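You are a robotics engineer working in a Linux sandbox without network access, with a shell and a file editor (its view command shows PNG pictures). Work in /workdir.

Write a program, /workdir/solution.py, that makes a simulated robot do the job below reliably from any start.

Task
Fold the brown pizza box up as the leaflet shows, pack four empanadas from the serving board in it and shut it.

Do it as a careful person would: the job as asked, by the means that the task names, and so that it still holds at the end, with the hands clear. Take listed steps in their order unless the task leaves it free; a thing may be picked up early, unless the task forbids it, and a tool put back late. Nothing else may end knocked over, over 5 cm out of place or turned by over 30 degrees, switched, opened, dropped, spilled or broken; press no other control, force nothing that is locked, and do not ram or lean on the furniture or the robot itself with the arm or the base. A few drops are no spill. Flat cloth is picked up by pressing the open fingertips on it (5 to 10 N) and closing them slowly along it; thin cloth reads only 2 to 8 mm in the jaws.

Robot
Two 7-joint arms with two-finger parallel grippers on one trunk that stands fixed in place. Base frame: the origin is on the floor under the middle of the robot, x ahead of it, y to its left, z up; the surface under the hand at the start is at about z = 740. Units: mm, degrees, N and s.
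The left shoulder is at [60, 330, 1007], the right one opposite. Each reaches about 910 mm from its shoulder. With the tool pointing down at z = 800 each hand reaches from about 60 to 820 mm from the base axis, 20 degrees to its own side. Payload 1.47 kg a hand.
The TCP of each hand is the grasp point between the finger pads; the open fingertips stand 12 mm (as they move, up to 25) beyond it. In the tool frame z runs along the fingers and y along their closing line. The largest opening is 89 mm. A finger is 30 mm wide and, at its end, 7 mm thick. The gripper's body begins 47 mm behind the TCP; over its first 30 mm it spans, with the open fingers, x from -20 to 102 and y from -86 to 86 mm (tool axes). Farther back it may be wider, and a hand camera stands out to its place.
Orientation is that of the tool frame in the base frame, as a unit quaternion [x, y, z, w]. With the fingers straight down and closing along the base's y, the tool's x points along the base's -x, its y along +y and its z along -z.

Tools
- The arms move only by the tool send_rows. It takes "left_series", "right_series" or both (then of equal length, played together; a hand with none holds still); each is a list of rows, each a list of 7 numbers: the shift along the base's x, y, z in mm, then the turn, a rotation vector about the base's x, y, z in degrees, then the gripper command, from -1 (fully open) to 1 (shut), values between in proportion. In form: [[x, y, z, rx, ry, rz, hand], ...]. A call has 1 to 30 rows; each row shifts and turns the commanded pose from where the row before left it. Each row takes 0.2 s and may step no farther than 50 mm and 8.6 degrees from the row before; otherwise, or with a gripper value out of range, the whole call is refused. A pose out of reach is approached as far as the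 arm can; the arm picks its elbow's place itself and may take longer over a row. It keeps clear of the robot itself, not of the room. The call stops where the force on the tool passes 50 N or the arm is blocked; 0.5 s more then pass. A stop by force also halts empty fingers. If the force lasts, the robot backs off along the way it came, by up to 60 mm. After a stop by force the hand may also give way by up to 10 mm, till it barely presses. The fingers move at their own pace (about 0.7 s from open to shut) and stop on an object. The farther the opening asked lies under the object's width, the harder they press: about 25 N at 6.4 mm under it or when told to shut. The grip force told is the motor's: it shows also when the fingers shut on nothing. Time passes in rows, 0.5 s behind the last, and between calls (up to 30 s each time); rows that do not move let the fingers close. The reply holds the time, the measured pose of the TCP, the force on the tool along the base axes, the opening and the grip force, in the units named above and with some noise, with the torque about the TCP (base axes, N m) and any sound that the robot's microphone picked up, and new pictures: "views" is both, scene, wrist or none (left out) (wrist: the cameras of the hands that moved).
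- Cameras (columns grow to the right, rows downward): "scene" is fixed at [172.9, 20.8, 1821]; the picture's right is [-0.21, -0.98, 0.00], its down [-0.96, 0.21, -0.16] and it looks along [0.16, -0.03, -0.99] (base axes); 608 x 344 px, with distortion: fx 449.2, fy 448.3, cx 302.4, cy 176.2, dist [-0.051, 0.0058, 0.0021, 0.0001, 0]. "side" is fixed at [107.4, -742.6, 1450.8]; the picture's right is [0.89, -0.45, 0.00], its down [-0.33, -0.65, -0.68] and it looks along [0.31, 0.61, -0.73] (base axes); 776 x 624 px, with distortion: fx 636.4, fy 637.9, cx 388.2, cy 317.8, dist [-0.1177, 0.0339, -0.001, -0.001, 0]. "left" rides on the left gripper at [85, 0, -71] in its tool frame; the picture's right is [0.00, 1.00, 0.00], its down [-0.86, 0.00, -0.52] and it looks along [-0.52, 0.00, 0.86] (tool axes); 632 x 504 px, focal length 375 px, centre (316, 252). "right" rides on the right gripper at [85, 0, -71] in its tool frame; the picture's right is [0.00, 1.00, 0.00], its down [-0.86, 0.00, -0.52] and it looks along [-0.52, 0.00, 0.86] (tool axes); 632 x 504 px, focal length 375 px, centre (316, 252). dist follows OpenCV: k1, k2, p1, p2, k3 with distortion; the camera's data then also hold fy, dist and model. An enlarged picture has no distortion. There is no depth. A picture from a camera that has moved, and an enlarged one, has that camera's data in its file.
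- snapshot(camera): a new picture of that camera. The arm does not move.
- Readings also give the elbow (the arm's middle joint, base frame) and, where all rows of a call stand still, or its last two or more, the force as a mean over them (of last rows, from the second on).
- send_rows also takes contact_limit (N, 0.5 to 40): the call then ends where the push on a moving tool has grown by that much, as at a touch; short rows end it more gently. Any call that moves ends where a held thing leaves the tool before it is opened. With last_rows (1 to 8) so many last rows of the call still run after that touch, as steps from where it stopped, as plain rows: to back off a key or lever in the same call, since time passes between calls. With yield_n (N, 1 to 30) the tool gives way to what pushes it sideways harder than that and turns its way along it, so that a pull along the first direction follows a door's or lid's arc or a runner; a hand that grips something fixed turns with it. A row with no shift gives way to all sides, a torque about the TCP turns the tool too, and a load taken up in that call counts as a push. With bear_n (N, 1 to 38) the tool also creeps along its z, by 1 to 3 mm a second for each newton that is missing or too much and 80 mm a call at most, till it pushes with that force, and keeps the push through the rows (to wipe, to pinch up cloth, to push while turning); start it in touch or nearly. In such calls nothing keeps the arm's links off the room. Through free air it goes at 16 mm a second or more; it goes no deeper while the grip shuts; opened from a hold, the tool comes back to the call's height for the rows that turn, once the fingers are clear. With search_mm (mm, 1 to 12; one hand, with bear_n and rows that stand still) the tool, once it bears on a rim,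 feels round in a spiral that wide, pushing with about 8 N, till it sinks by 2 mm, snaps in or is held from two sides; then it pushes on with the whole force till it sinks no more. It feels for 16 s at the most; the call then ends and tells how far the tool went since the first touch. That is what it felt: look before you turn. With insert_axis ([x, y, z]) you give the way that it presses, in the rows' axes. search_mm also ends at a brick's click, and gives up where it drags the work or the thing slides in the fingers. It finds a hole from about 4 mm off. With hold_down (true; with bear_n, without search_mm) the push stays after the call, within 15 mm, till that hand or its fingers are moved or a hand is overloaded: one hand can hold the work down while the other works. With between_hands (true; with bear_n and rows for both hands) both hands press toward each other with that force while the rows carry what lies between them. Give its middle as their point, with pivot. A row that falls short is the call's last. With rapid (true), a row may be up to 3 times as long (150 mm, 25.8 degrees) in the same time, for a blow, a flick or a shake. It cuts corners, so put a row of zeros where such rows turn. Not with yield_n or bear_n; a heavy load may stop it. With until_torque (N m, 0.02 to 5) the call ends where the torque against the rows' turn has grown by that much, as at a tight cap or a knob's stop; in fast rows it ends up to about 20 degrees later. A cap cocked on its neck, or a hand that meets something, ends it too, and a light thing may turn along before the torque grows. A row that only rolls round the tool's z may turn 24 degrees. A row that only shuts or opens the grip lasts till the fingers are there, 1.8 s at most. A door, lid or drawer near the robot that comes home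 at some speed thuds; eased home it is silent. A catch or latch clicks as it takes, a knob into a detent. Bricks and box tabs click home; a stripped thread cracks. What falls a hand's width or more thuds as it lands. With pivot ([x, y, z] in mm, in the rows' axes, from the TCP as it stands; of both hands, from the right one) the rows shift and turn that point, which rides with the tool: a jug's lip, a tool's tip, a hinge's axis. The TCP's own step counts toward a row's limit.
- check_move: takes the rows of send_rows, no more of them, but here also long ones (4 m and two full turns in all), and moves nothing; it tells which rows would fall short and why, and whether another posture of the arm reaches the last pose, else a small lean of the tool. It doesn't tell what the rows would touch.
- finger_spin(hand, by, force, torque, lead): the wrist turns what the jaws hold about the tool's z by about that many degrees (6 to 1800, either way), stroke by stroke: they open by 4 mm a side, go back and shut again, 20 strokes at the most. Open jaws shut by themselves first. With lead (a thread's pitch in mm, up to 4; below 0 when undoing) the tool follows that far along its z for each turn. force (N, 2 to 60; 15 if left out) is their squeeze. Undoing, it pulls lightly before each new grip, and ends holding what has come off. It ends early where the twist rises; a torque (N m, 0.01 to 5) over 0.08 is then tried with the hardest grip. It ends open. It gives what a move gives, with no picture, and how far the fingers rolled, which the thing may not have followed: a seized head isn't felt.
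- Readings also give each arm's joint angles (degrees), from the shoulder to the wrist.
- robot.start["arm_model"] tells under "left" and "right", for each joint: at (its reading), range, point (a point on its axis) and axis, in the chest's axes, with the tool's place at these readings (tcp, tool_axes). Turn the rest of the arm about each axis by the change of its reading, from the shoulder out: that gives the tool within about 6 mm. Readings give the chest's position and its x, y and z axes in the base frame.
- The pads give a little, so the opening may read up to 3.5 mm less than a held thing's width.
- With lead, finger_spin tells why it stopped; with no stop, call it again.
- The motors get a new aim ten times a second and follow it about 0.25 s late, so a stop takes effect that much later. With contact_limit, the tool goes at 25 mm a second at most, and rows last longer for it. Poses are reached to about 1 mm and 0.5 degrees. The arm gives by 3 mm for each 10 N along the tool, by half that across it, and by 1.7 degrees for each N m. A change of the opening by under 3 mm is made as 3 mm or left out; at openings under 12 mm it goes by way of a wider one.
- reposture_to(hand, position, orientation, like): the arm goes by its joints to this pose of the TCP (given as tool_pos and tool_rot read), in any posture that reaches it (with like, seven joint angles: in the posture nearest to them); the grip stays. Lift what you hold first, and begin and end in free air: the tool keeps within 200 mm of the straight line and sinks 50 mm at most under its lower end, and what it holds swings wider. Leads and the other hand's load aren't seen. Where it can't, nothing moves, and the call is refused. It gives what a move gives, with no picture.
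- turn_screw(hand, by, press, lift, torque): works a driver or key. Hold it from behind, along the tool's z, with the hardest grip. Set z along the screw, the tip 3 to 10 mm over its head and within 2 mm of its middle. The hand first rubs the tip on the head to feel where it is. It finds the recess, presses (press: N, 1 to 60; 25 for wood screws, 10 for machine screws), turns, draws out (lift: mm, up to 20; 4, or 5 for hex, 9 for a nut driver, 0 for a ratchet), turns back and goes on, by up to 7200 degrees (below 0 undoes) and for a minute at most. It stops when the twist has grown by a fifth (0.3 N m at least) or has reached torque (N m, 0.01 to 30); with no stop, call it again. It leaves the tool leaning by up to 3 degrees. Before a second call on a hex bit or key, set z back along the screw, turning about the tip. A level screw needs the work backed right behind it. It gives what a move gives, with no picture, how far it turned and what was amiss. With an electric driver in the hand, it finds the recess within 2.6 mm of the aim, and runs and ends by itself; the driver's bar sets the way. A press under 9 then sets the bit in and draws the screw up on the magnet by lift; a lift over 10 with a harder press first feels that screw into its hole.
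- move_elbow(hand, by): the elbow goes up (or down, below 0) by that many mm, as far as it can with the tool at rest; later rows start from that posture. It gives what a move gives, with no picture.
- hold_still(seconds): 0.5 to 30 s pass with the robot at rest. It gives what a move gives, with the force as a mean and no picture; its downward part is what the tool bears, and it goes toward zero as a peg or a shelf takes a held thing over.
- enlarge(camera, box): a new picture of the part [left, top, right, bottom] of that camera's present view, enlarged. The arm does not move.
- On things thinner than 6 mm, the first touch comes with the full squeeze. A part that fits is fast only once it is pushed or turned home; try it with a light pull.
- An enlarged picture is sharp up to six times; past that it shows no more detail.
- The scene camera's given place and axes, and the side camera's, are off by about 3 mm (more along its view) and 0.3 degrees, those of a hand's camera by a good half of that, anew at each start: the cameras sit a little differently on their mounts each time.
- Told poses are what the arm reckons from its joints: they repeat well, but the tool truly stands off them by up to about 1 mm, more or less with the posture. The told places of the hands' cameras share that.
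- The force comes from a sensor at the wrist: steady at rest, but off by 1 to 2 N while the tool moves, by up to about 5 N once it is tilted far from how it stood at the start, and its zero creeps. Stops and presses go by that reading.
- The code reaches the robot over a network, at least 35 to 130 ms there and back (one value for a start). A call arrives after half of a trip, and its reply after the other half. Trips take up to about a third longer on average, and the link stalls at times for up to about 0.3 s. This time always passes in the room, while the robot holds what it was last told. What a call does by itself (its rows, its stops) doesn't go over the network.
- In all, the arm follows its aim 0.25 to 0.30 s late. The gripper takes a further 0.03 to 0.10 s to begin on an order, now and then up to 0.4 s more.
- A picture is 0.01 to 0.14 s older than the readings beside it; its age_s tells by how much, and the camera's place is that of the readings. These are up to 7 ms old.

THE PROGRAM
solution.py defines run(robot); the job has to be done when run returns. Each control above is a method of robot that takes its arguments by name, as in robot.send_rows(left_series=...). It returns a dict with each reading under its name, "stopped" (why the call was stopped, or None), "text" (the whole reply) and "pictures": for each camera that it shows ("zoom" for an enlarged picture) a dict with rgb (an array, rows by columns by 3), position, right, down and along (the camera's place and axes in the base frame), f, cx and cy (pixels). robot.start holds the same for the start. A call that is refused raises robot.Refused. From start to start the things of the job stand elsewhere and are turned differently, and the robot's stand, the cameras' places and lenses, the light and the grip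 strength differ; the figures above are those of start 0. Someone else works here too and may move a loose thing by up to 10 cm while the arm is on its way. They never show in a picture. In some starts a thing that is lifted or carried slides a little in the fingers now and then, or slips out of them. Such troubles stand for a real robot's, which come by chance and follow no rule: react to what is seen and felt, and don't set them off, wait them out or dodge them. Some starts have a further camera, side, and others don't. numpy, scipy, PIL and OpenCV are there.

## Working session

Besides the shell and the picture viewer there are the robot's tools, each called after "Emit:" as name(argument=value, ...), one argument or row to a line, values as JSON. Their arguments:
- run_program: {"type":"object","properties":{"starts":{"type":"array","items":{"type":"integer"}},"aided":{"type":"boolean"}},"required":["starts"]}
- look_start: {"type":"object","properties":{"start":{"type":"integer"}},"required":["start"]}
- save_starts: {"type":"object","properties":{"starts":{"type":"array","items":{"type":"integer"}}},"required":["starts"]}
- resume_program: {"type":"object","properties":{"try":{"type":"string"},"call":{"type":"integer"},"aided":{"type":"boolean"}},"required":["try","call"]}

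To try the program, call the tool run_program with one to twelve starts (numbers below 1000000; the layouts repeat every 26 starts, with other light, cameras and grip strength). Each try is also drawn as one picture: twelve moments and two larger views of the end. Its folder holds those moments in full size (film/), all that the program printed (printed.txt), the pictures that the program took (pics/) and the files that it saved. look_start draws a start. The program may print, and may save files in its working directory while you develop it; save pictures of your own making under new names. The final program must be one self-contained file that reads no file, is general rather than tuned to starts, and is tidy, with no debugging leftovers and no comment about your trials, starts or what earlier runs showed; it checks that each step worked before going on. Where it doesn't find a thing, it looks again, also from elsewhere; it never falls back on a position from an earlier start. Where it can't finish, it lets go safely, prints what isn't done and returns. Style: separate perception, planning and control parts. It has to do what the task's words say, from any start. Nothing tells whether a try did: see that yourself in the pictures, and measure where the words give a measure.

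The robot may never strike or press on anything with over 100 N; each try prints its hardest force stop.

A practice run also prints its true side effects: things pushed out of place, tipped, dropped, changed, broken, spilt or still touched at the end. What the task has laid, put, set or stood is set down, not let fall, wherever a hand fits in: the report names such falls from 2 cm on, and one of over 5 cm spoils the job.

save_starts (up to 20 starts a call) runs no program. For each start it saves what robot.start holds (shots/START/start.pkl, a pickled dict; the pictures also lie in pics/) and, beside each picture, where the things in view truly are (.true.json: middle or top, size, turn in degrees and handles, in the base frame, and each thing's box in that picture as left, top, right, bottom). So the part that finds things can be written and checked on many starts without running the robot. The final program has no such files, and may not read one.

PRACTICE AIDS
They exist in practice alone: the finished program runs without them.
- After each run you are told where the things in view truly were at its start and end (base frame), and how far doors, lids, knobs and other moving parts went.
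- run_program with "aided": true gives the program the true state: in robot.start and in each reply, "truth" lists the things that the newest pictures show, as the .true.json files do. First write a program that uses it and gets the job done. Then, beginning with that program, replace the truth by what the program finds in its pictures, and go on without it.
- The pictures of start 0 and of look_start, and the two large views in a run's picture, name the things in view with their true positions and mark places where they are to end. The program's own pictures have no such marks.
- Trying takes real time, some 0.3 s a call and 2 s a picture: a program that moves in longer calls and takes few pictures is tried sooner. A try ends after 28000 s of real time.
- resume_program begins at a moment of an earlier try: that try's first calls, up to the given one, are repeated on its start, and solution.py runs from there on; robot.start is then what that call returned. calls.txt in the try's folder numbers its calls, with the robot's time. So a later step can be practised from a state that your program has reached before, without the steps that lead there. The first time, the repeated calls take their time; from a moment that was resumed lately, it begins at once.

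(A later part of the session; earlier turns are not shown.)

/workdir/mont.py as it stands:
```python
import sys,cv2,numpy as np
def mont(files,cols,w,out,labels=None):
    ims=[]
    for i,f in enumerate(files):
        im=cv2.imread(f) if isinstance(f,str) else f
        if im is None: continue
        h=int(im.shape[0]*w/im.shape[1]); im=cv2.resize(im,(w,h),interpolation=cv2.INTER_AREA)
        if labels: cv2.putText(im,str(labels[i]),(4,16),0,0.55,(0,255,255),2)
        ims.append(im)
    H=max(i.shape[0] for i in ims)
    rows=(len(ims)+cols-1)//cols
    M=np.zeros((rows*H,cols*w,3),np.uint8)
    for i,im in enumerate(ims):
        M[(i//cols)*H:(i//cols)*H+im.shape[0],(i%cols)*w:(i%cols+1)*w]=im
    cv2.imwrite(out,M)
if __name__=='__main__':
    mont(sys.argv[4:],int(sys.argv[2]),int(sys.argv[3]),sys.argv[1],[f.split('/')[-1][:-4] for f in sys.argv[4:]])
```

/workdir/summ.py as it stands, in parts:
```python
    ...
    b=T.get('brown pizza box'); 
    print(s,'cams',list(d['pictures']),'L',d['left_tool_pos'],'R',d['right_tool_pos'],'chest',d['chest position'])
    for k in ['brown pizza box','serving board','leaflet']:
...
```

View /workdir/my/sceneA.png

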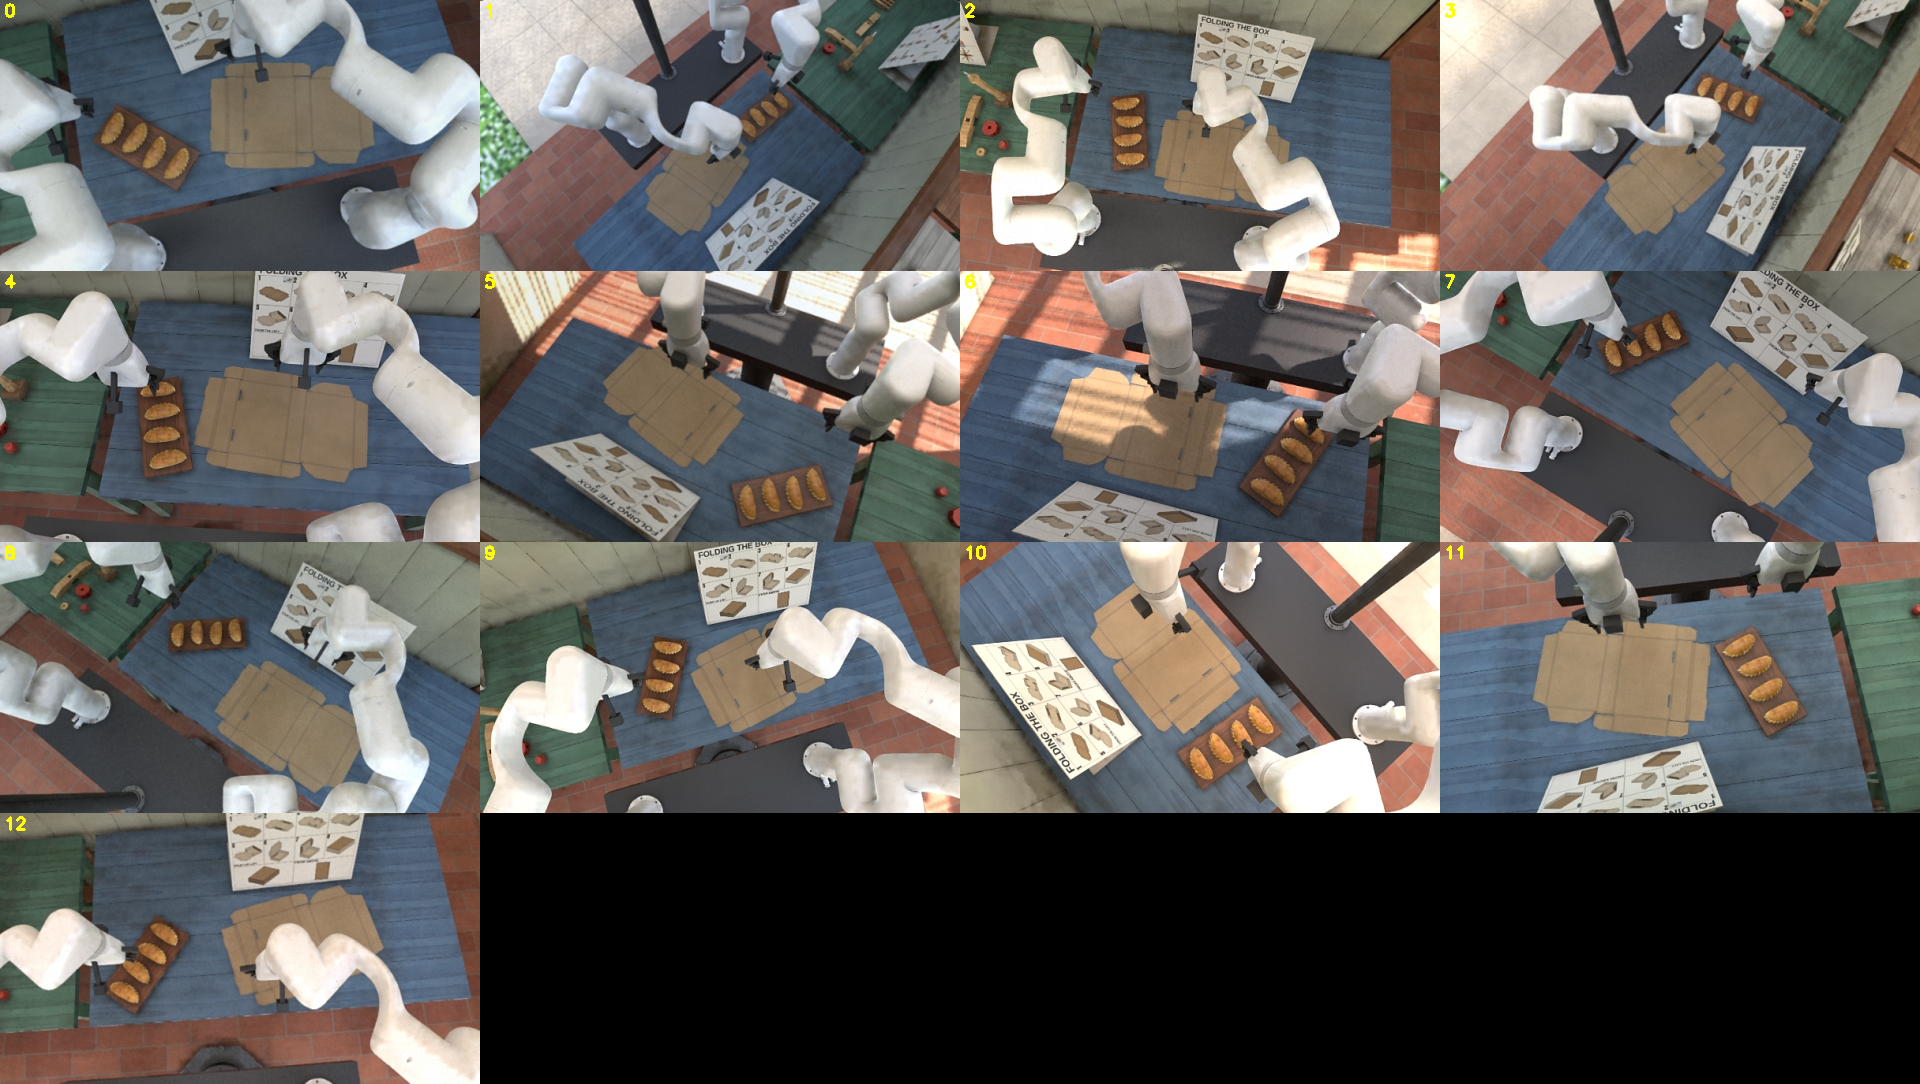

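View /workdir/my/sceneB.png

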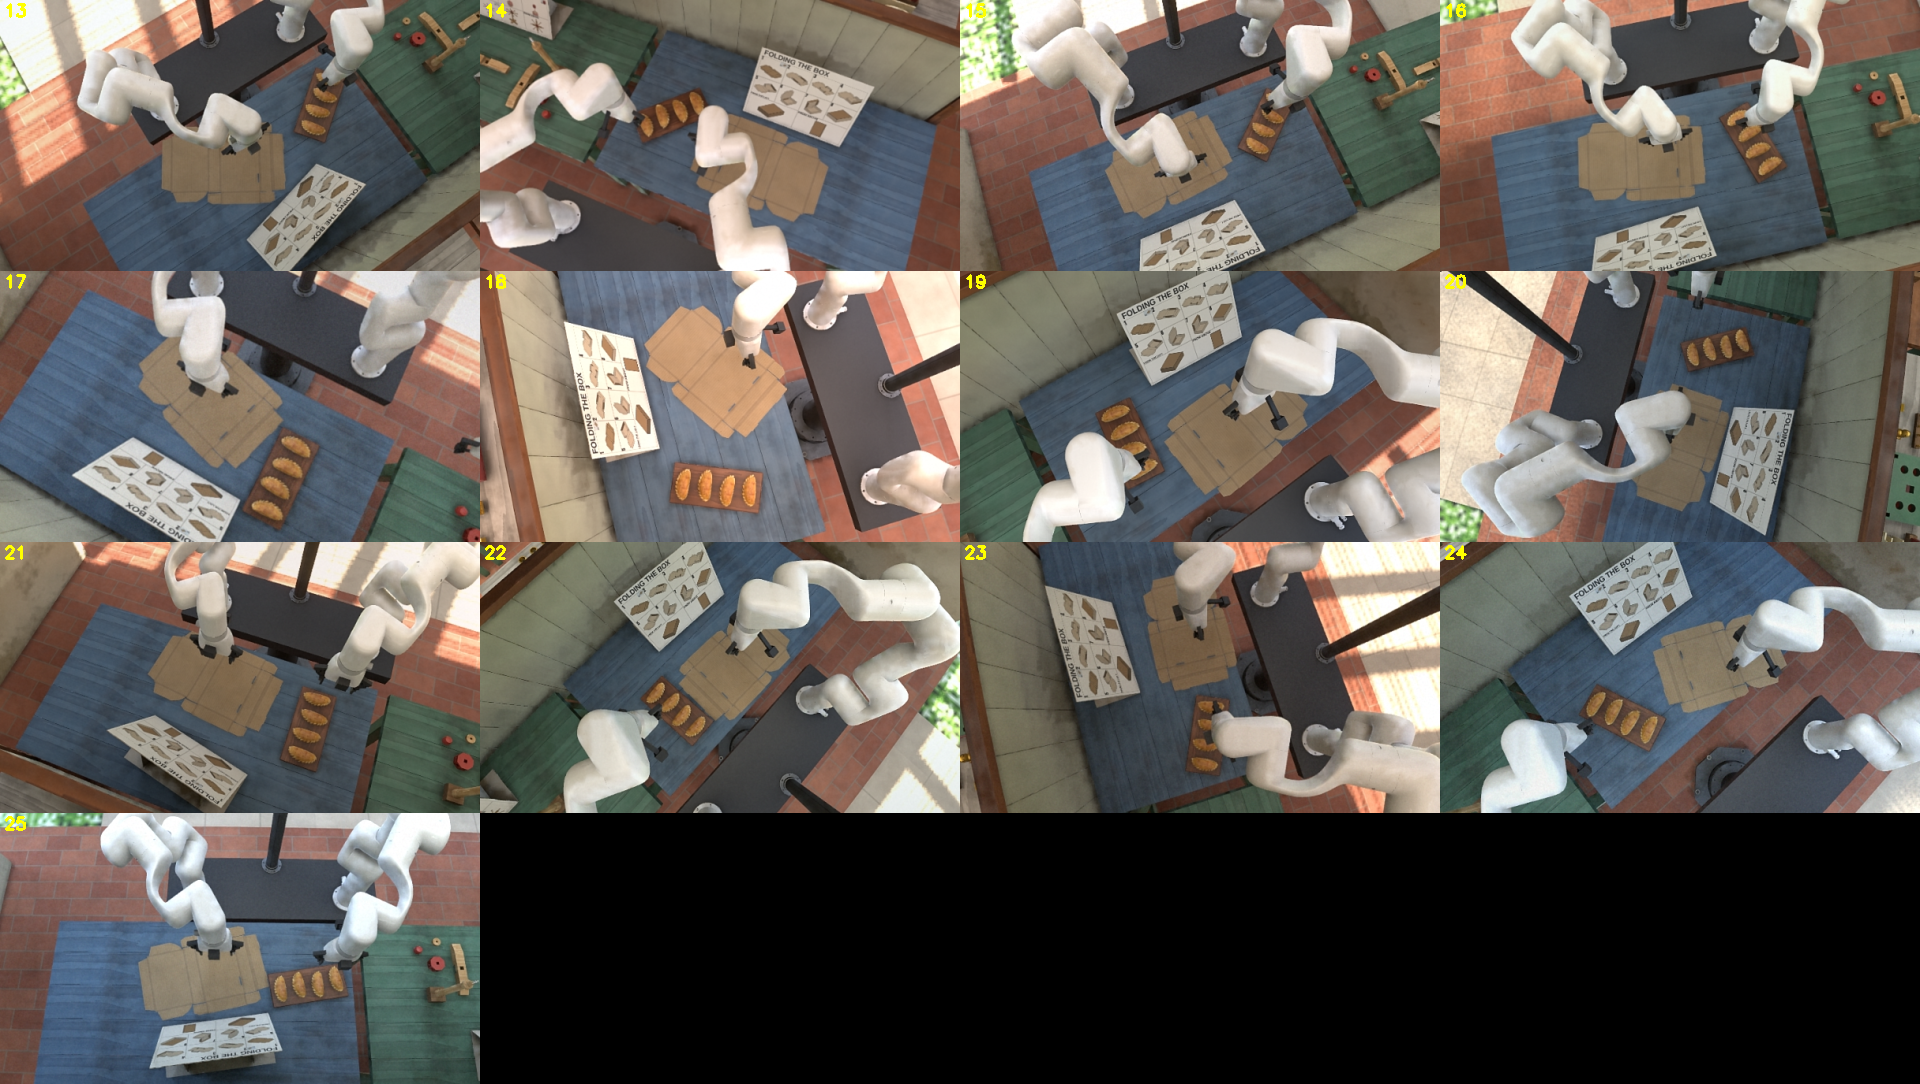

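View /workdir/my/sideA.png

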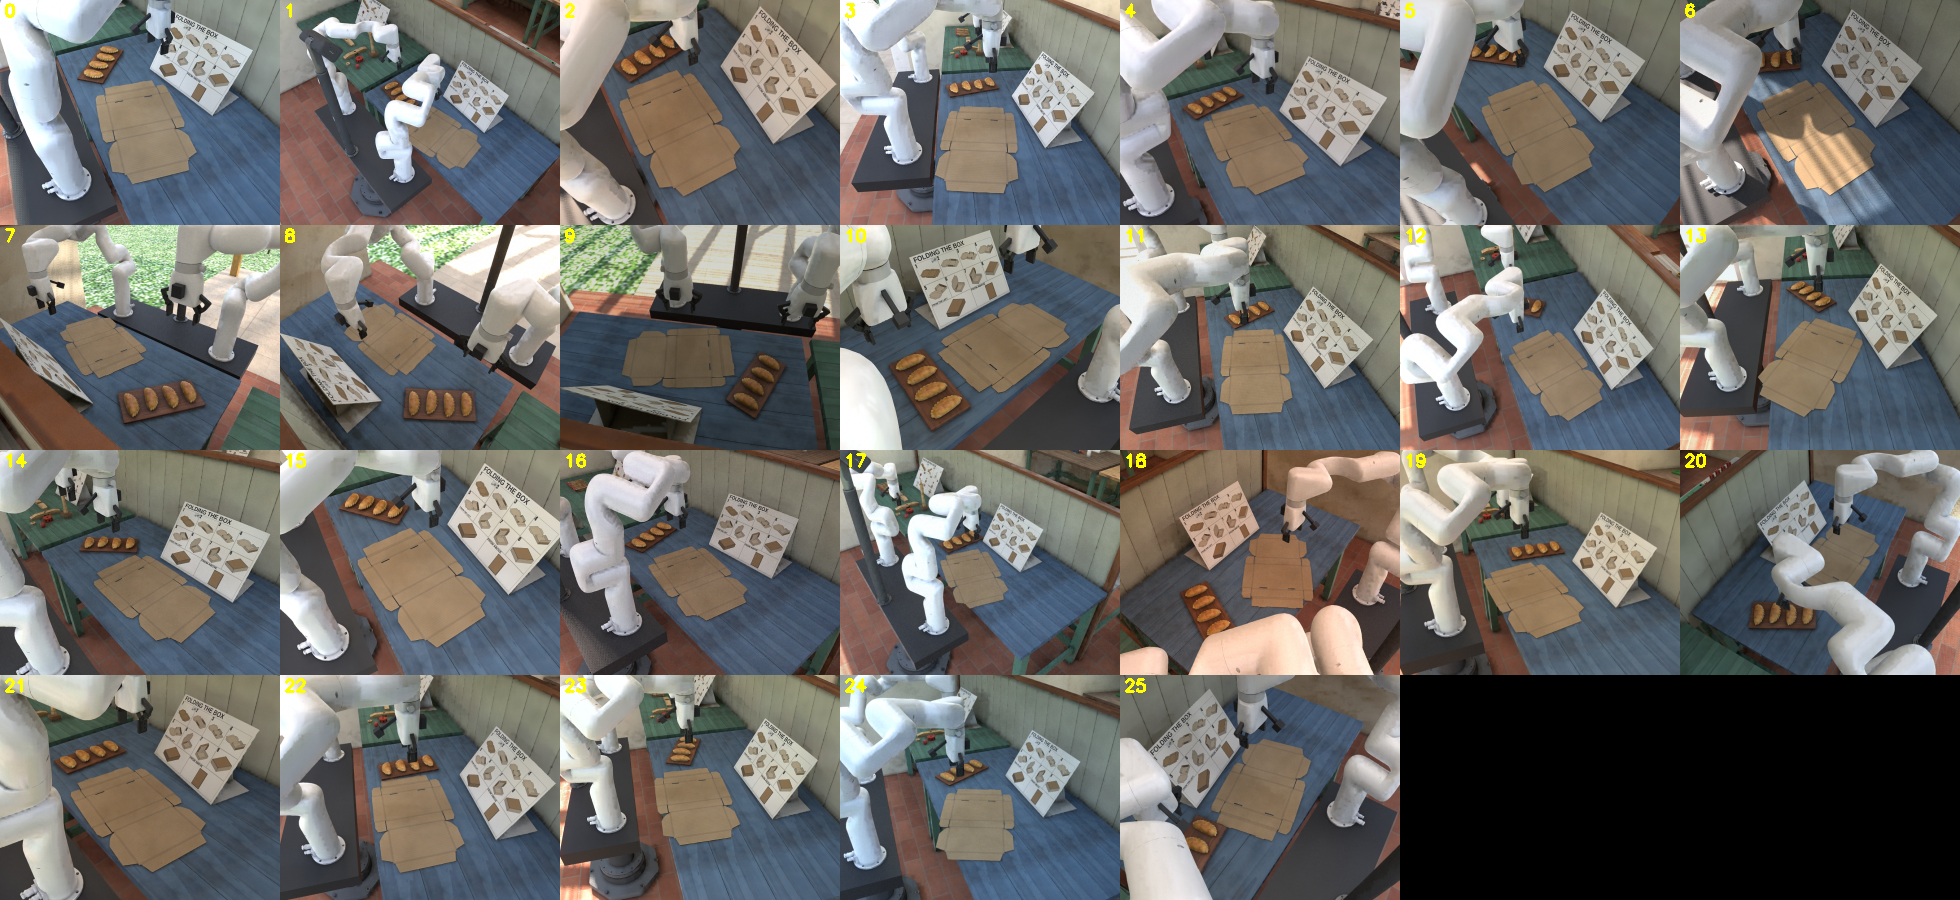

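```bash
cd /workdir && cat > solution.py <<'E'
import json, numpy as np, cv2
def run(robot):
    print(json.dumps(robot.start.get('truth'),indent=0).replace('\n',''))
    r=robot.enlarge(camera='side',box=[440,20,776,420])
    print(r['text'])
    for b in [[480,50,620,190],[560,90,700,230],[640,130,776,270],[450,130,590,270],[530,180,670,320],[600,230,740,370],[430,210,660,400]]:
        r=robot.enlarge(camera='side',box=b)
    print(r.keys(), {k:v for k,v in r['pictures']['zoom'].items() if k!='rgb'}, r['pictures']['zoom']['rgb'].shape)
    print([m for m in dir(robot) if not m.startswith('_')])
E
```

```text
(no output)
```

Emit:
run_program(
  starts=[2],
  aided=true,
)

```text
start 2: the program ran to its end; ended at 1 s after 8 calls; force stops 0; side effects: none; picture: runs/003_start2/film.png
truly, at the start (base frame, mm): brown pizza box middle [370.0, -91.0, 741.0], turned 178.0 degrees; empanada middle [529.0, 251.0, 766.0], turned 107.0 degrees; brown pizza box inside top [370.0, -93.0, 743.0], turned 178.0 degrees; empanada middle [308.0, 194.0, 766.0], turned 100.0 degrees; empanada middle [457.0, 226.0, 766.0], turned 98.0 degrees; empanada middle [381.0, 216.0, 766.0], turned 105.0 degrees; brown pizza box left side middle [516.0, -96.0, 741.0], turned to 0.0 degrees (shut 90.0, open 0.0); brown pizza box left front ear middle [518.0, 12.0, 741.0], turned to -0.0 degrees (shut 90.0, open 0.0); brown pizza box left back ear middle [512.0, -201.0, 741.0], turned to 0.0 degrees (shut 90.0, open 0.0); brown pizza box front wall middle [373.0, 14.0, 741.0], turned to -0.0 degrees (shut 90.0, open 0.0); brown pizza box back wall middle [367.0, -197.0, 741.0], turned to -0.0 degrees (shut 90.0, open 0.0); brown pizza box wall top middle [374.0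, 42.0, 741.0], turned to -0.0 degrees (shut 90.0, open 0.0); brown pizza box inner wall middle [375.0, 68.0, 741.0], turned to -0.0 degrees (shut 90.0, open 0.0); serving board middle [421.0, 222.0, 746.0], turned 103.0 degrees; brown pizza box left lid wing middle [499.0, -305.0, 741.0], turned to 0.0 degrees (shut 90.0, open 0.0); brown pizza box lid middle [364.0, -298.0, 741.0], turned to 0.0 degrees (shut 90.0, open 0.0)
truly, at the end (base frame, mm): brown pizza box middle [370.0, -91.0, 741.0], turned 178.0 degrees; empanada middle [529.0, 251.0, 766.0], turned 107.0 degrees; brown pizza box inside top [370.0, -93.0, 743.0], turned 178.0 degrees; empanada middle [308.0, 194.0, 766.0], turned 100.0 degrees; empanada middle [457.0, 226.0, 766.0], turned 98.0 degrees; empanada middle [381.0, 216.0, 766.0], turned 105.0 degrees; brown pizza box left side middle [516.0, -96.0, 741.0], turned to 0.0 degrees (shut 90.0, open 0.0); brown pizza box left front ear middle [518.0, 12.0, 741.0], turned to -0.0 degrees (shut 90.0, open 0.0); brown pizza box left back ear middle [512.0, -201.0, 741.0], turned to 0.0 degrees (shut 90.0, open 0.0); brown pizza box front wall middle [373.0, 14.0, 741.0], turned to -0.0 degrees (shut 90.0, open 0.0); brown pizza box back wall middle [367.0, -197.0, 741.0], turned to -0.0 degrees (shut 90.0, open 0.0); brown pizza box wall top middle [374.0, 42.0, 741.0], turned to -0.0 degrees (shut 90.0, open 0.0); brown pizza box inner wall middle [375.0, 68.0, 741.0], turned to -0.0 degrees (shut 90.0, open 0.0); serving board middle [421.0, 222.0, 746.0], turned 103.0 degrees; brown pizza box left lid wing middle [499.0, -305.0, 741.0], turned to 0.0 degrees (shut 90.0, open 0.0); brown pizza box lid middle [364.0, -298.0, 741.0], turned to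 0.0 degrees (shut 90.0, open 0.0)
truly, parts that move: brown pizza box left side turns from 90 (shut) to 0 (open) degrees: 0 at the start, 0 to 0 on the way, 0 at the end; brown pizza box left front ear turns from 90 (shut) to 0 (open) degrees: -0 at the start, -0 to -0 on the way, -0 at the end; brown pizza box left back ear turns from 90 (shut) to 0 (open) degrees: 0 at the start, 0 to 0 on the way, 0 at the end; brown pizza box front wall turns from 90 (shut) to 0 (open) degrees: -0 at the start, -0 to -0 on the way, -0 at the end; brown pizza box back wall turns from 90 (shut) to 0 (open) degrees: -0 at the start, -0 to -0 on the way, -0 at the end; brown pizza box wall top turns from 90 (shut) to 0 (open) degrees: -0 at the start, -0 to -0 on the way, -0 at the end; brown pizza box inner wall turns from 90 (shut) to 0 (open) degrees: -0 at the start, -0 to -0 on the way, -0 at the end; brown pizza box left lid wing turns from 90 (shut) to 0 (open) degrees: 0 at the start, 0 to 0 on the way, 0 at the end
nada","centre": [457.0,226.0,766.0],"size": [104.0,46.0,27.0],"yaw": 98.0,"tilt": 0,"foot_top_z": [752.0,779.0]},{"name": "empanada","centre": [381.0,216.0,766.0],"size": [104.0,46.0,27.0],"yaw": 105.0,"tilt": 0,"foot_top_z": [752.0,779.0]},{"name": "brown pizza box left side","centre": [516.0,-96.0,741.0],"moves": "turns","axis": [-0.03,-1.0,0.0],"pivot": [491.0,-95.0,741.0],"now": 0.0,"shut_open": [90.0,0.0]},{"name": "brown pizza box left front ear","centre": [518.0,12.0,741.0],"handles": [[509.0,35.0,741.0]],"moves": "turns","axis": [1.0,-0.03,0.0],"pivot": [518.0,-17.0,741.0],"now": -0.0,"shut_open": [90.0,0.0]},{"name": "brown pizza box left back ear","centre": [512.0,-201.0,741.0],"handles": [[502.0,-221.0,741.0]],"moves": "turns","axis": [-1.0,0.03,0.0],"pivot":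 [514.0,-174.0,741.0],"now": 0.0,"shut_open": [90.0,0.0]},{"name": "brown pizza box front wall","centre": [373.0,14.0,741.0],"moves": "turns","axis": [1.0,-0.03,0.0],"pivot": [372.0,-10.0,741.0],"now": -0.0,"shut_open": [90.0,0.0]},{"name": "brown pizza box back wall","centre": [367.0,-197.0,741.0],"moves": "turns","axis": [-1.0,0.03,0.0],"pivot": [368.0,-173.0,741.0],"now": -0.0,"shut_open": [90.0,0.0]},{"name": "brown pizza box wall top","centre": [374.0,42.0,741.0],"moves": "turns","axis": [1.0,-0.03,0.0],"pivot": [374.0,38.0,741.0],"now": -0.0,"shut_open": [90.0,0.0]},{"name": "brown pizza box inner wall","centre": [375.0,68.0,741.0],"handles": [[375.0,84.0,741.0]],"moves": "turns","axis": [1.0,-0.03,0.0],"pivot": [374.0,45.0,741.0],"now": -0.0,"shut_open": [90.0,0.0]},{"name": "serving board","centre": [421.0,222.0,746.0],"size": [140.0,310.0,12.0],"yaw": 103.0,"tilt": 0,"foot_top_z": [740.0,752.0]},{"name": "brown pizza box left lid wing","centre": [499.0,-305.0,741.0],"handles": [[513.0,-316.0,741.0]],"moves": "turns","axis": [-0.03,-1.0,0.0],"pivot": [481.0,-301.0,741.0],"now": 0.0,"shut_open": [90.0,0.0]},{"name": "brown pizza box lid","centre": [364.0,-298.0,741.0],"moves": "turns","axis": [-1.0,0.03,0.0],"pivot": [366.0,-221.0,741.0],"now": 0.0,"shut_open": [90.0,0.0]}]
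1.50 times; it has an f, cx and cy of its own
dict_keys(['stopped', 'text', '3.25 times; it has an f, cx and cy of its own', 'truth', 'pictures']) {'position': array([ 195.5, -626. , 1551.6]), 'right': array([ 0.8669, -0.4985,  0.    ]), 'down': array([-0.4149, -0.7216, -0.5542]), 'along': array([ 0.2763,  0.4805, -0.8324]), 'f': 2258.7, 'cx': -130.9, 'cy': 356.2, 'age_s': 0.042} (628, 776, 3)
['Refused', 'start']
```

```bash
cd /workdir && ls -R runs | head -50; cat runs/003_start2/calls.txt
```

```text
runs:
003_start2

runs/003_start2:
calls.txt
film
film.png
pics
printed.txt
solution.py

runs/003_start2/film:
00_0s.png
01_0s.png
02_0s.png
03_0s.png
04_0s.png
05_0s.png
06_1s.png
07_1s.png
08_1s.png
09_1s.png
10_1s.png
11_1s.png

runs/003_start2/pics:
000_left.json
000_left.png
000_right.json
000_right.png
000_scene.json
000_scene.png
000_side.json
000_side.png
001_zoom.json
001_zoom.png
002_zoom.json
002_zoom.png
003_zoom.json
003_zoom.png
004_zoom.json
004_zoom.png
005_zoom.json
005_zoom.png
006_zoom.json
006_zoom.png
007_zoom.json
007_zoom.png
008_zoom.json
008_zoom.png
1 0.1 s enlarge
2 0.2 s enlarge
3 0.3 s enlarge
4 0.3 s enlarge
5 0.4 s enlarge
6 0.5 s enlarge
7 0.6 s enlarge
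8 0.7 s enlarge
```

```bash
cd /workdir && python3 mont.py my/leaf.png 3 640 runs/003_start2/pics/00[1-8]_zoom.png
```

```text
(no output)
```

View /workdir/my/leaf.png

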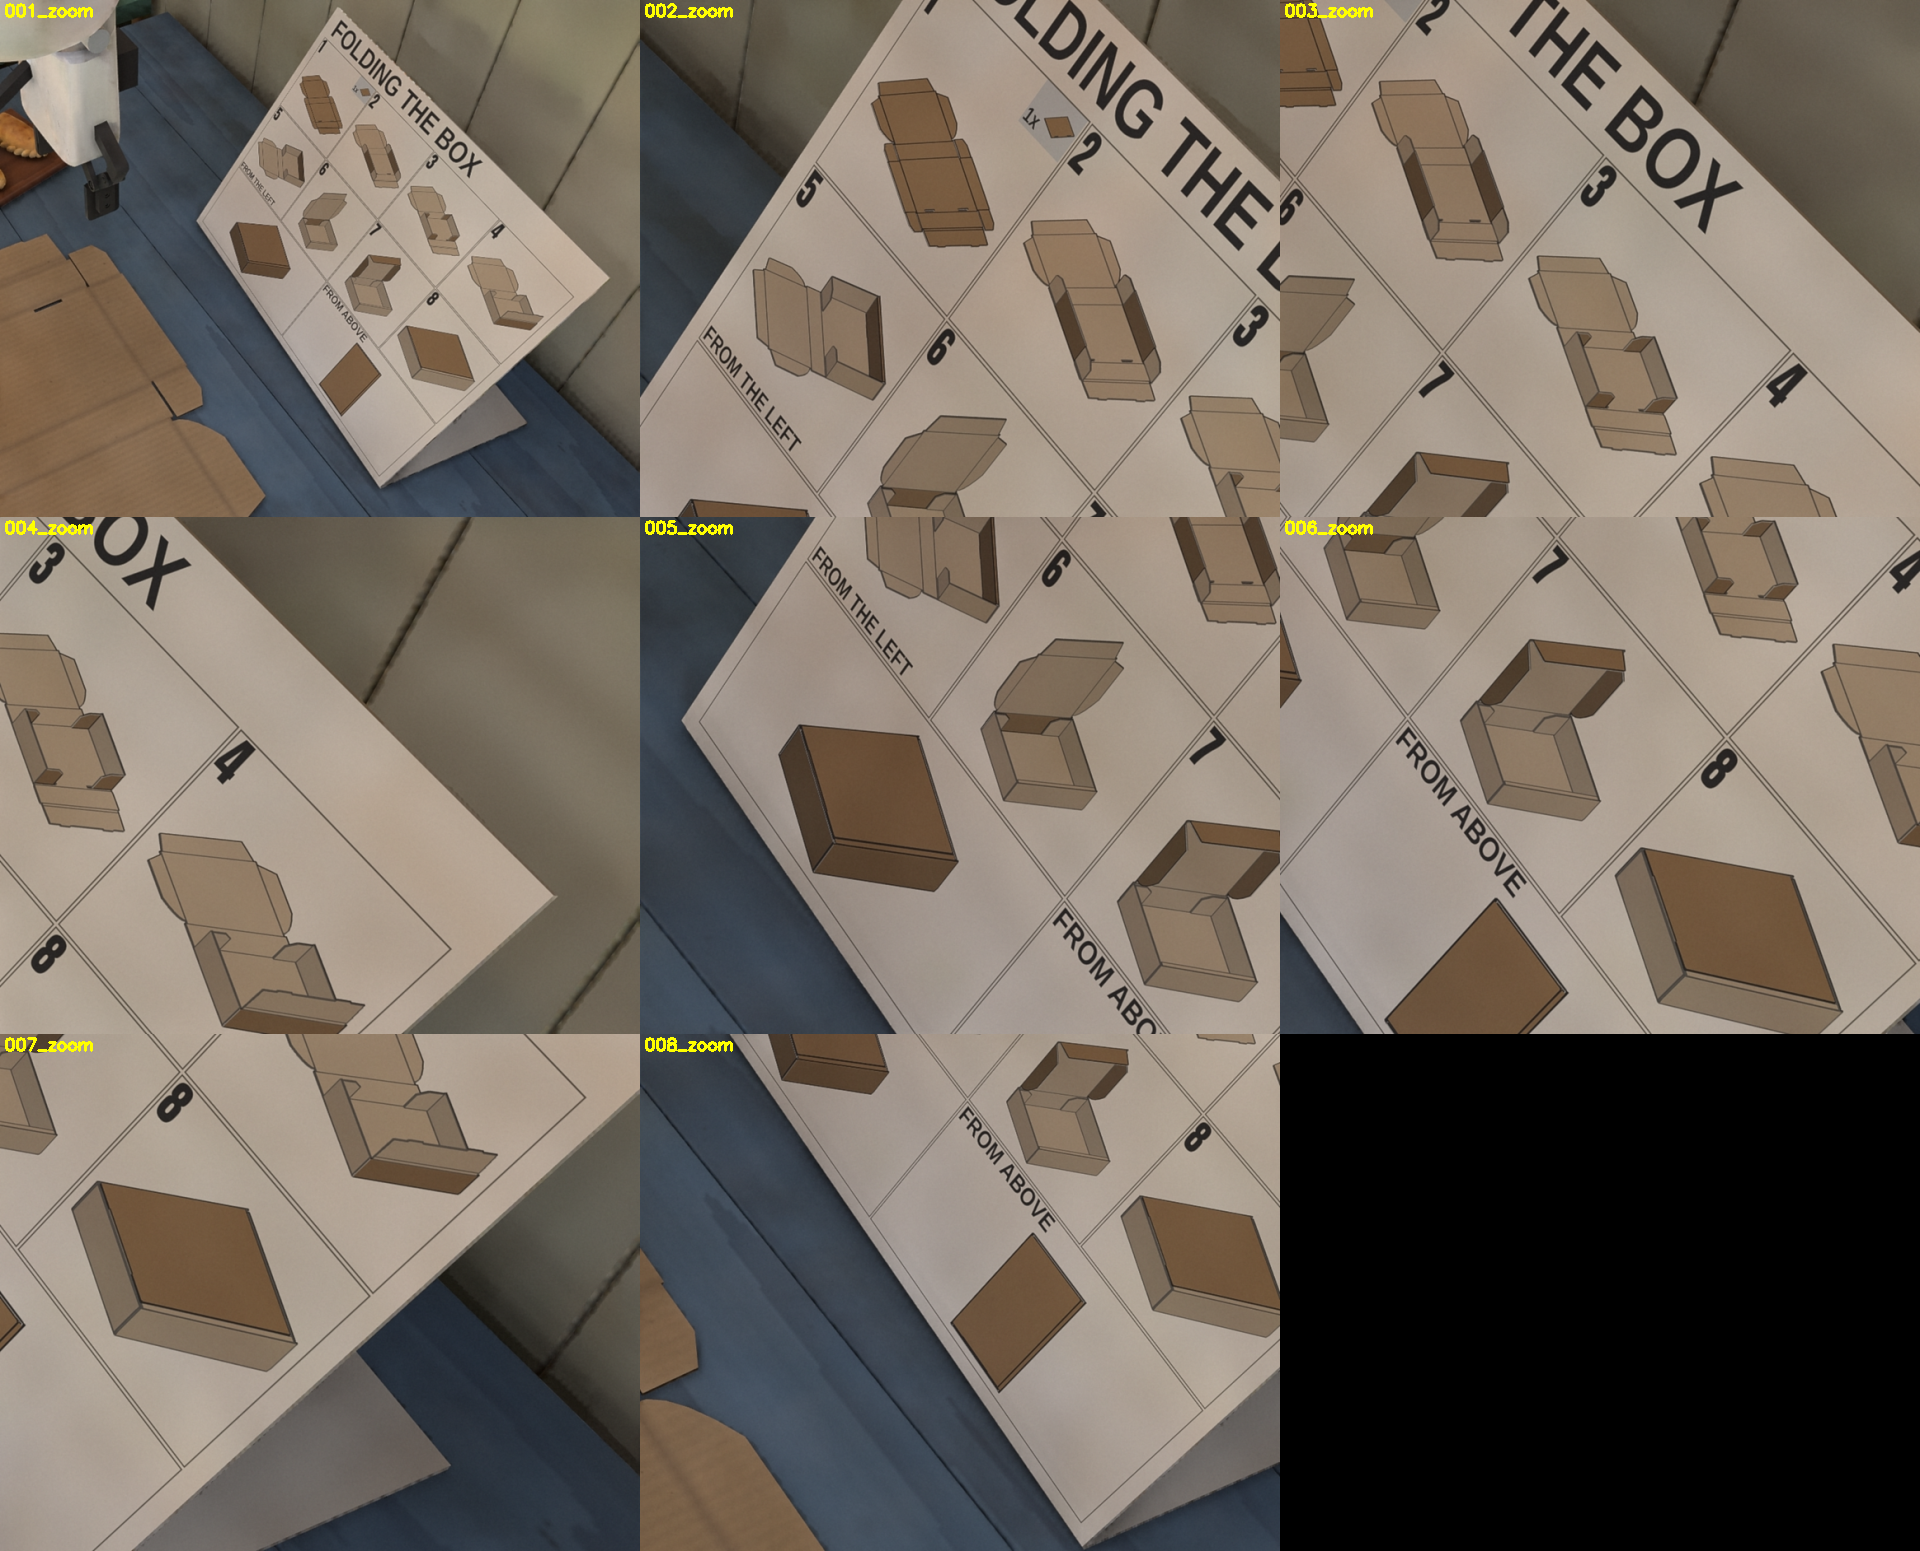

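```bash
cd /workdir && cat > geo.py <<'E'
import json,glob,numpy as np,collections
acc=collections.defaultdict(list)
for s in range(26):
    T={}
    for f in glob.glob(f'shots/{s}/pics/*.true.json'):
        for t in json.load(open(f))['things']:
            T[t['name']]=t
    b=T['brown pizza box']; a=np.radians(b['yaw']); 
    R=np.array([[np.cos(a),-np.sin(a),0],[np.sin(a),np.cos(a),0],[0,0,1]])
    c=np.array(b['centre']); c[2]=740
    for k,t in T.items():
        if not k.startswith('brown'): continue
        for key in ['centre','pivot','top']:
            if key in t: acc[k,key].append(R.T@(np.array(t[key])-c))
        if 'handles' in t: acc[k,'handle'].append(R.T@(np.array(t['handles'][0])-c))
        if 'axis' in t: acc[k,'axis'].append(R.T@np.array(t['axis']))
for k in sorted(acc): print(k,len(acc[k]),np.round(np.mean(acc[k],0),1))
E
python3 geo.py
```

```text
('brown pizza box', 'centre') 26 [0. 0. 1.]
('brown pizza box back wall', 'axis') 26 [1. 0. 0.]
('brown pizza box back wall', 'centre') 26 [ -0.4 105.8   1. ]
('brown pizza box back wall', 'pivot') 26 [-0.3 81.5  1. ]
('brown pizza box front wall', 'axis') 26 [-1. -0.  0.]
('brown pizza box front wall', 'centre') 26 [   0.2 -105.8    1. ]
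('brown pizza box front wall', 'pivot') 26 [  0.1 -81.6   1. ]
('brown pizza box inner wall', 'axis') 20 [-1. -0.  0.]
('brown pizza box inner wall', 'centre') 20 [   0.3 -159.9    1. ]
('brown pizza box inner wall', 'handle') 20 [   0.4 -175.7    1. ]
('brown pizza box inner wall', 'pivot') 20 [   0.3 -136.6    1. ]
('brown pizza box inside', 'top') 26 [-0.2  1.7  3. ]
('brown pizza box left back ear', 'axis') 13 [ 1. -0.  0.]
('brown pizza box left back ear', 'centre') 13 [-145.6  105.2    1. ]
('brown pizza box left back ear', 'handle') 13 [-135.9  125.5    1. ]
('brown pizza box left back ear', 'pivot') 13 [-146.4   78.1    1. ]
('brown pizza box left front ear', 'axis') 19 [-1. -0.  0.]
('brown pizza box left front ear', 'centre') 19 [-145.4 -107.7    1. ]
('brown pizza box left front ear', 'handle') 19 [-135.6 -130.5    1. ]
('brown pizza box left front ear', 'pivot') 19 [-146.2  -78.5    1. ]
('brown pizza box left lid wing', 'axis') 4 [0. 1. 0.]
('brown pizza box left lid wing', 'centre') 4 [-135.3  209.6    1. ]
('brown pizza box left lid wing', 'handle') 4 [-149.   220.5    1. ]
('brown pizza box left lid wing', 'pivot') 4 [-116.8  206.6    1. ]
('brown pizza box left side', 'axis') 25 [-0.  1.  0.]
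('brown pizza box left side', 'centre') 25 [-145.6   -0.3    1. ]
('brown pizza box left side', 'pivot') 25 [-121.6   -0.2    1. ]
('brown pizza box lid', 'axis') 14 [1. 0. 0.]
('brown pizza box lid', 'centre') 14 [ -0.4 206.3   1. ]
('brown pizza box lid', 'pivot') 14 [ -0.3 129.7   1. ]
('brown pizza box lid flap', 'axis') 1 [ 1. -0.  0.]
('brown pizza box lid flap', 'centre') 1 [  1.6 302.7   1. ]
('brown pizza box lid flap', 'handle') 1 [  0.9 315.    1. ]
('brown pizza box lid flap', 'pivot') 1 [  1.4 282.8   1. ]
('brown pizza box right back ear', 'axis') 18 [1. 0. 0.]
('brown pizza box right back ear', 'centre') 18 [145.1 105.4   1. ]
('brown pizza box right back ear', 'handle') 18 [141.  126.1   1. ]
('brown pizza box right back ear', 'pivot') 18 [146.   78.4   1. ]
('brown pizza box right front ear', 'axis') 15 [-1. -0.  0.]
('brown pizza box right front ear', 'centre') 15 [ 145.6 -107.     1. ]
('brown pizza box right front ear', 'handle') 15 [ 141.5 -129.7    1. ]
('brown pizza box right front ear', 'pivot') 15 [146.4 -77.7   1. ]
('brown pizza box right lid wing', 'axis') 3 [ 0. -1.  0.]
('brown pizza box right lid wing', 'centre') 3 [135.  210.2   1. ]
('brown pizza box right lid wing', 'handle') 3 [148.5 220.9   1. ]
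('brown pizza box right lid wing', 'pivot') 3 [116.4 206.7   1. ]
('brown pizza box right side', 'axis') 21 [ 0. -1.  0.]
('brown pizza box right side', 'centre') 21 [145.6   0.3   1. ]
('brown pizza box right side', 'pivot') 21 [121.5   0.3   1. ]
('brown pizza box wall top', 'axis') 24 [-1. -0.  0.]
('brown pizza box wall top', 'centre') 24 [   0.3 -133.2    1. ]
('brown pizza box wall top', 'pivot') 24 [   0.2 -129.5    1. ]
```

```bash
cd /workdir
cat > lib0.py <<'E'
import json, math, time
import numpy as np, cv2
from scipy.spatial.transform import Rotation as Rot

def rotv(v): return Rot.from_rotvec(np.radians(v)).as_matrix()
def rvec(R): return np.degrees(Rot.from_matrix(R).as_rotvec())
def unit(v): v=np.asarray(v,float); return v/np.linalg.norm(v)
def Rz(a): return rotv([0,0,a])
def tip_len(w): return 59.1+55*math.sqrt(1-((w/2-9)/55)**2)+61-150
def grip_cmd(w): return float(np.clip(1-2*w/88.9,-1,1))
def down(phi):
    c,s=math.cos(math.radians(phi)),math.sin(math.radians(phi))
    return np.array([[c,s,0],[s,-c,0],[0,0,-1.]])

class Rig:
    def __init__(s,robot):
        s.robot=robot; s.r=robot.start; s.pos={}; s.rot={}; s.w={}; s.truth={}
        for h in ('left','right'):
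            s.sync(h); s.w[h]=s.r[h+'_opening']
        s.note(robot.start)
    def note(s,r):
        for t in r.get('truth',[]) or []:
            s.truth[t['name'].replace('brown pizza box','').strip() or 'box']=t
    def sync(s,h):
        s.pos[h]=np.array(s.r[h+'_tool_pos'],float); s.rot[h]=Rot.from_quat(s.r[h+'_tool_rot']).as_matrix()
    def rows(s,h,way,step=40,turn=8):
        p,R,w=s.pos[h],s.rot[h],s.w[h]; out=[]
        for t in way:
            q,Q,g=t[:3]
            q=p if q is None else np.asarray(q,float); Q=R if Q is None else Q; g=w if g is None else g
            rv=rvec(Q@R.T); n=max(1,int(math.ceil(max(np.linalg.norm(q-p)/step,np.linalg.norm(rv)/turn))),t[3] if len(t)>3 else 1)
            for i in range(n): out.append([*((q-p)/n),*(rv/n),grip_cmd(w+(g-w)*(i+1)/n)])
            p,R,w=q,Q,g
        return out,(p,R,w)
    def go(s,left=None,right=None,step=40,turn=8,**kw):
        ser={};end={}
        for h,way in (('left',left),('right',right)):
            if way: ser[h],end[h]=s.rows(h,way,step,turn)
        n=max(len(v) for v in ser.values())
        for h in ser: ser[h]+= [[0]*6+[ser[h][-1][6]]]*(n-len(ser[h]))
        for i in range(0,n,30):
            t0=time.time()
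            s.r=s.robot.send_rows(**{h+'_series':[[float(x) for x in row] for row in v[i:i+30]] for h,v in ser.items()},**kw)
            s.note(s.r)
            if s.r['stopped']:
                print('STOP',s.r['stopped'])
                for h in ser: s.sync(h); s.w[h]=end[h][2]
                return s.r
        for h in ser:
            s.pos[h],s.rot[h],s.w[h]=end[h]
            if 'bear_n' in kw: s.sync(h)
        return s.r
    def snap(s,*cams):
        for c in cams:
            r=s.robot.snapshot(camera=c); s.note(r)
        return r
    def box(s):
        t=s.truth['box']; s.c=np.array([*t['centre'][:2],740.]); s.yaw=t['yaw']%360; s.B=Rz(s.yaw)
    def P(s,u,v,w): return s.c+s.B@np.array([u,v,w],float)
    def L(s,p): return s.B.T@(np.asarray(p)-s.c)
    def say(s,tag,hands=('left','right')):
        o=f"[{tag}] t={s.r['clock']}"
        for h in hands:
            o+=f" | {h[0]} p{np.round(s.L(s.r[h+'_tool_pos']),1)} e{np.round(s.B.T@(s.r[h+'_tool_pos']-s.pos[h]),1)} F{np.round(s.B.T@np.array(s.r[h+'_ft_force']),1)} o{s.r[h+'_opening']}"
        print(o)
    def angles(s):
        b=s.truth['box']
        print('   ',b['centre'],b['yaw'],b['tilt'],{k:t['now'] for k,t in s.truth.items() if 'now' in t and abs(t['now'])>0.5})
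    def zoom(s,cam,p,half=120):
        c=s.robot.start['pictures'][cam]; d=np.asarray(p)-c['position']; z=d@c['along']
        x=c['cx']+c['f']*(d@c['right'])/z; y=c['cy']+c['f']*(d@c['down'])/z; k=half*c['f']/z
        H,W=c['rgb'].shape[:2]
        r=s.robot.enlarge(camera=cam,box=[int(max(0,x-k)),int(max(0,y-k*H/W)),int(min(W,x+k)),int(min(H,y+k*H/W))]); s.note(r); return r
E
cat > e1.py <<'E'
def run(robot):
    g=Rig(robot); g.box()
    print(g.c,g.yaw)
    # look straight down on the blank with the right camera
    for (u,v,h) in [(0,60,420),(0,-90,260),(0,200,260)]:
        R=g.B@down(-20)
        R=R@rotv([0,31.3,0])
        cam=g.P(u,v,h)
        p=cam-R@np.array([85,0,-71.])
        r=g.go(right=[(p,R,None)],views='wrist'); g.say('look')
    print(r['text'])
    r=robot.check_move(right_series=[[0,0,-10,0,0,0,0]]); print(r)
    R=g.B@down(-20)
    g.go(right=[(g.P(0,60,120),R,44)]); g.say('half')
    g.zoom('side',g.P(0,60,160),100)
    g.go(right=[(g.P(0,60,120),g.B@down(-90),20)]); g.say('20')
    g.zoom('side',g.P(0,60,160),100)
    for w in (10,6,3,0):
        g.go(right=[(None,None,w)]); g.say(str(w))
    g.zoom('side',g.P(0,60,160),100)
    r=g.go(right=[(g.P(0,60,40),None,None)]); g.say('near')
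    r=g.go(right=[(g.P(0,60,20),None,None)],contact_limit=3); g.say('touch'); print(r['text'])
    r=g.go(right=[(None,None,None,3)]); g.say('rest')
    r=g.go(right=[(None,None,None,8)],bear_n=15,hold_down=True); g.say('bear'); print(r['text'])
    r=g.go(right=[(g.pos['right']+[0,0,20],None,None,3)]); g.say('up')
E
cat lib0.py e1.py > solution.py
```

```text
(no output)
```

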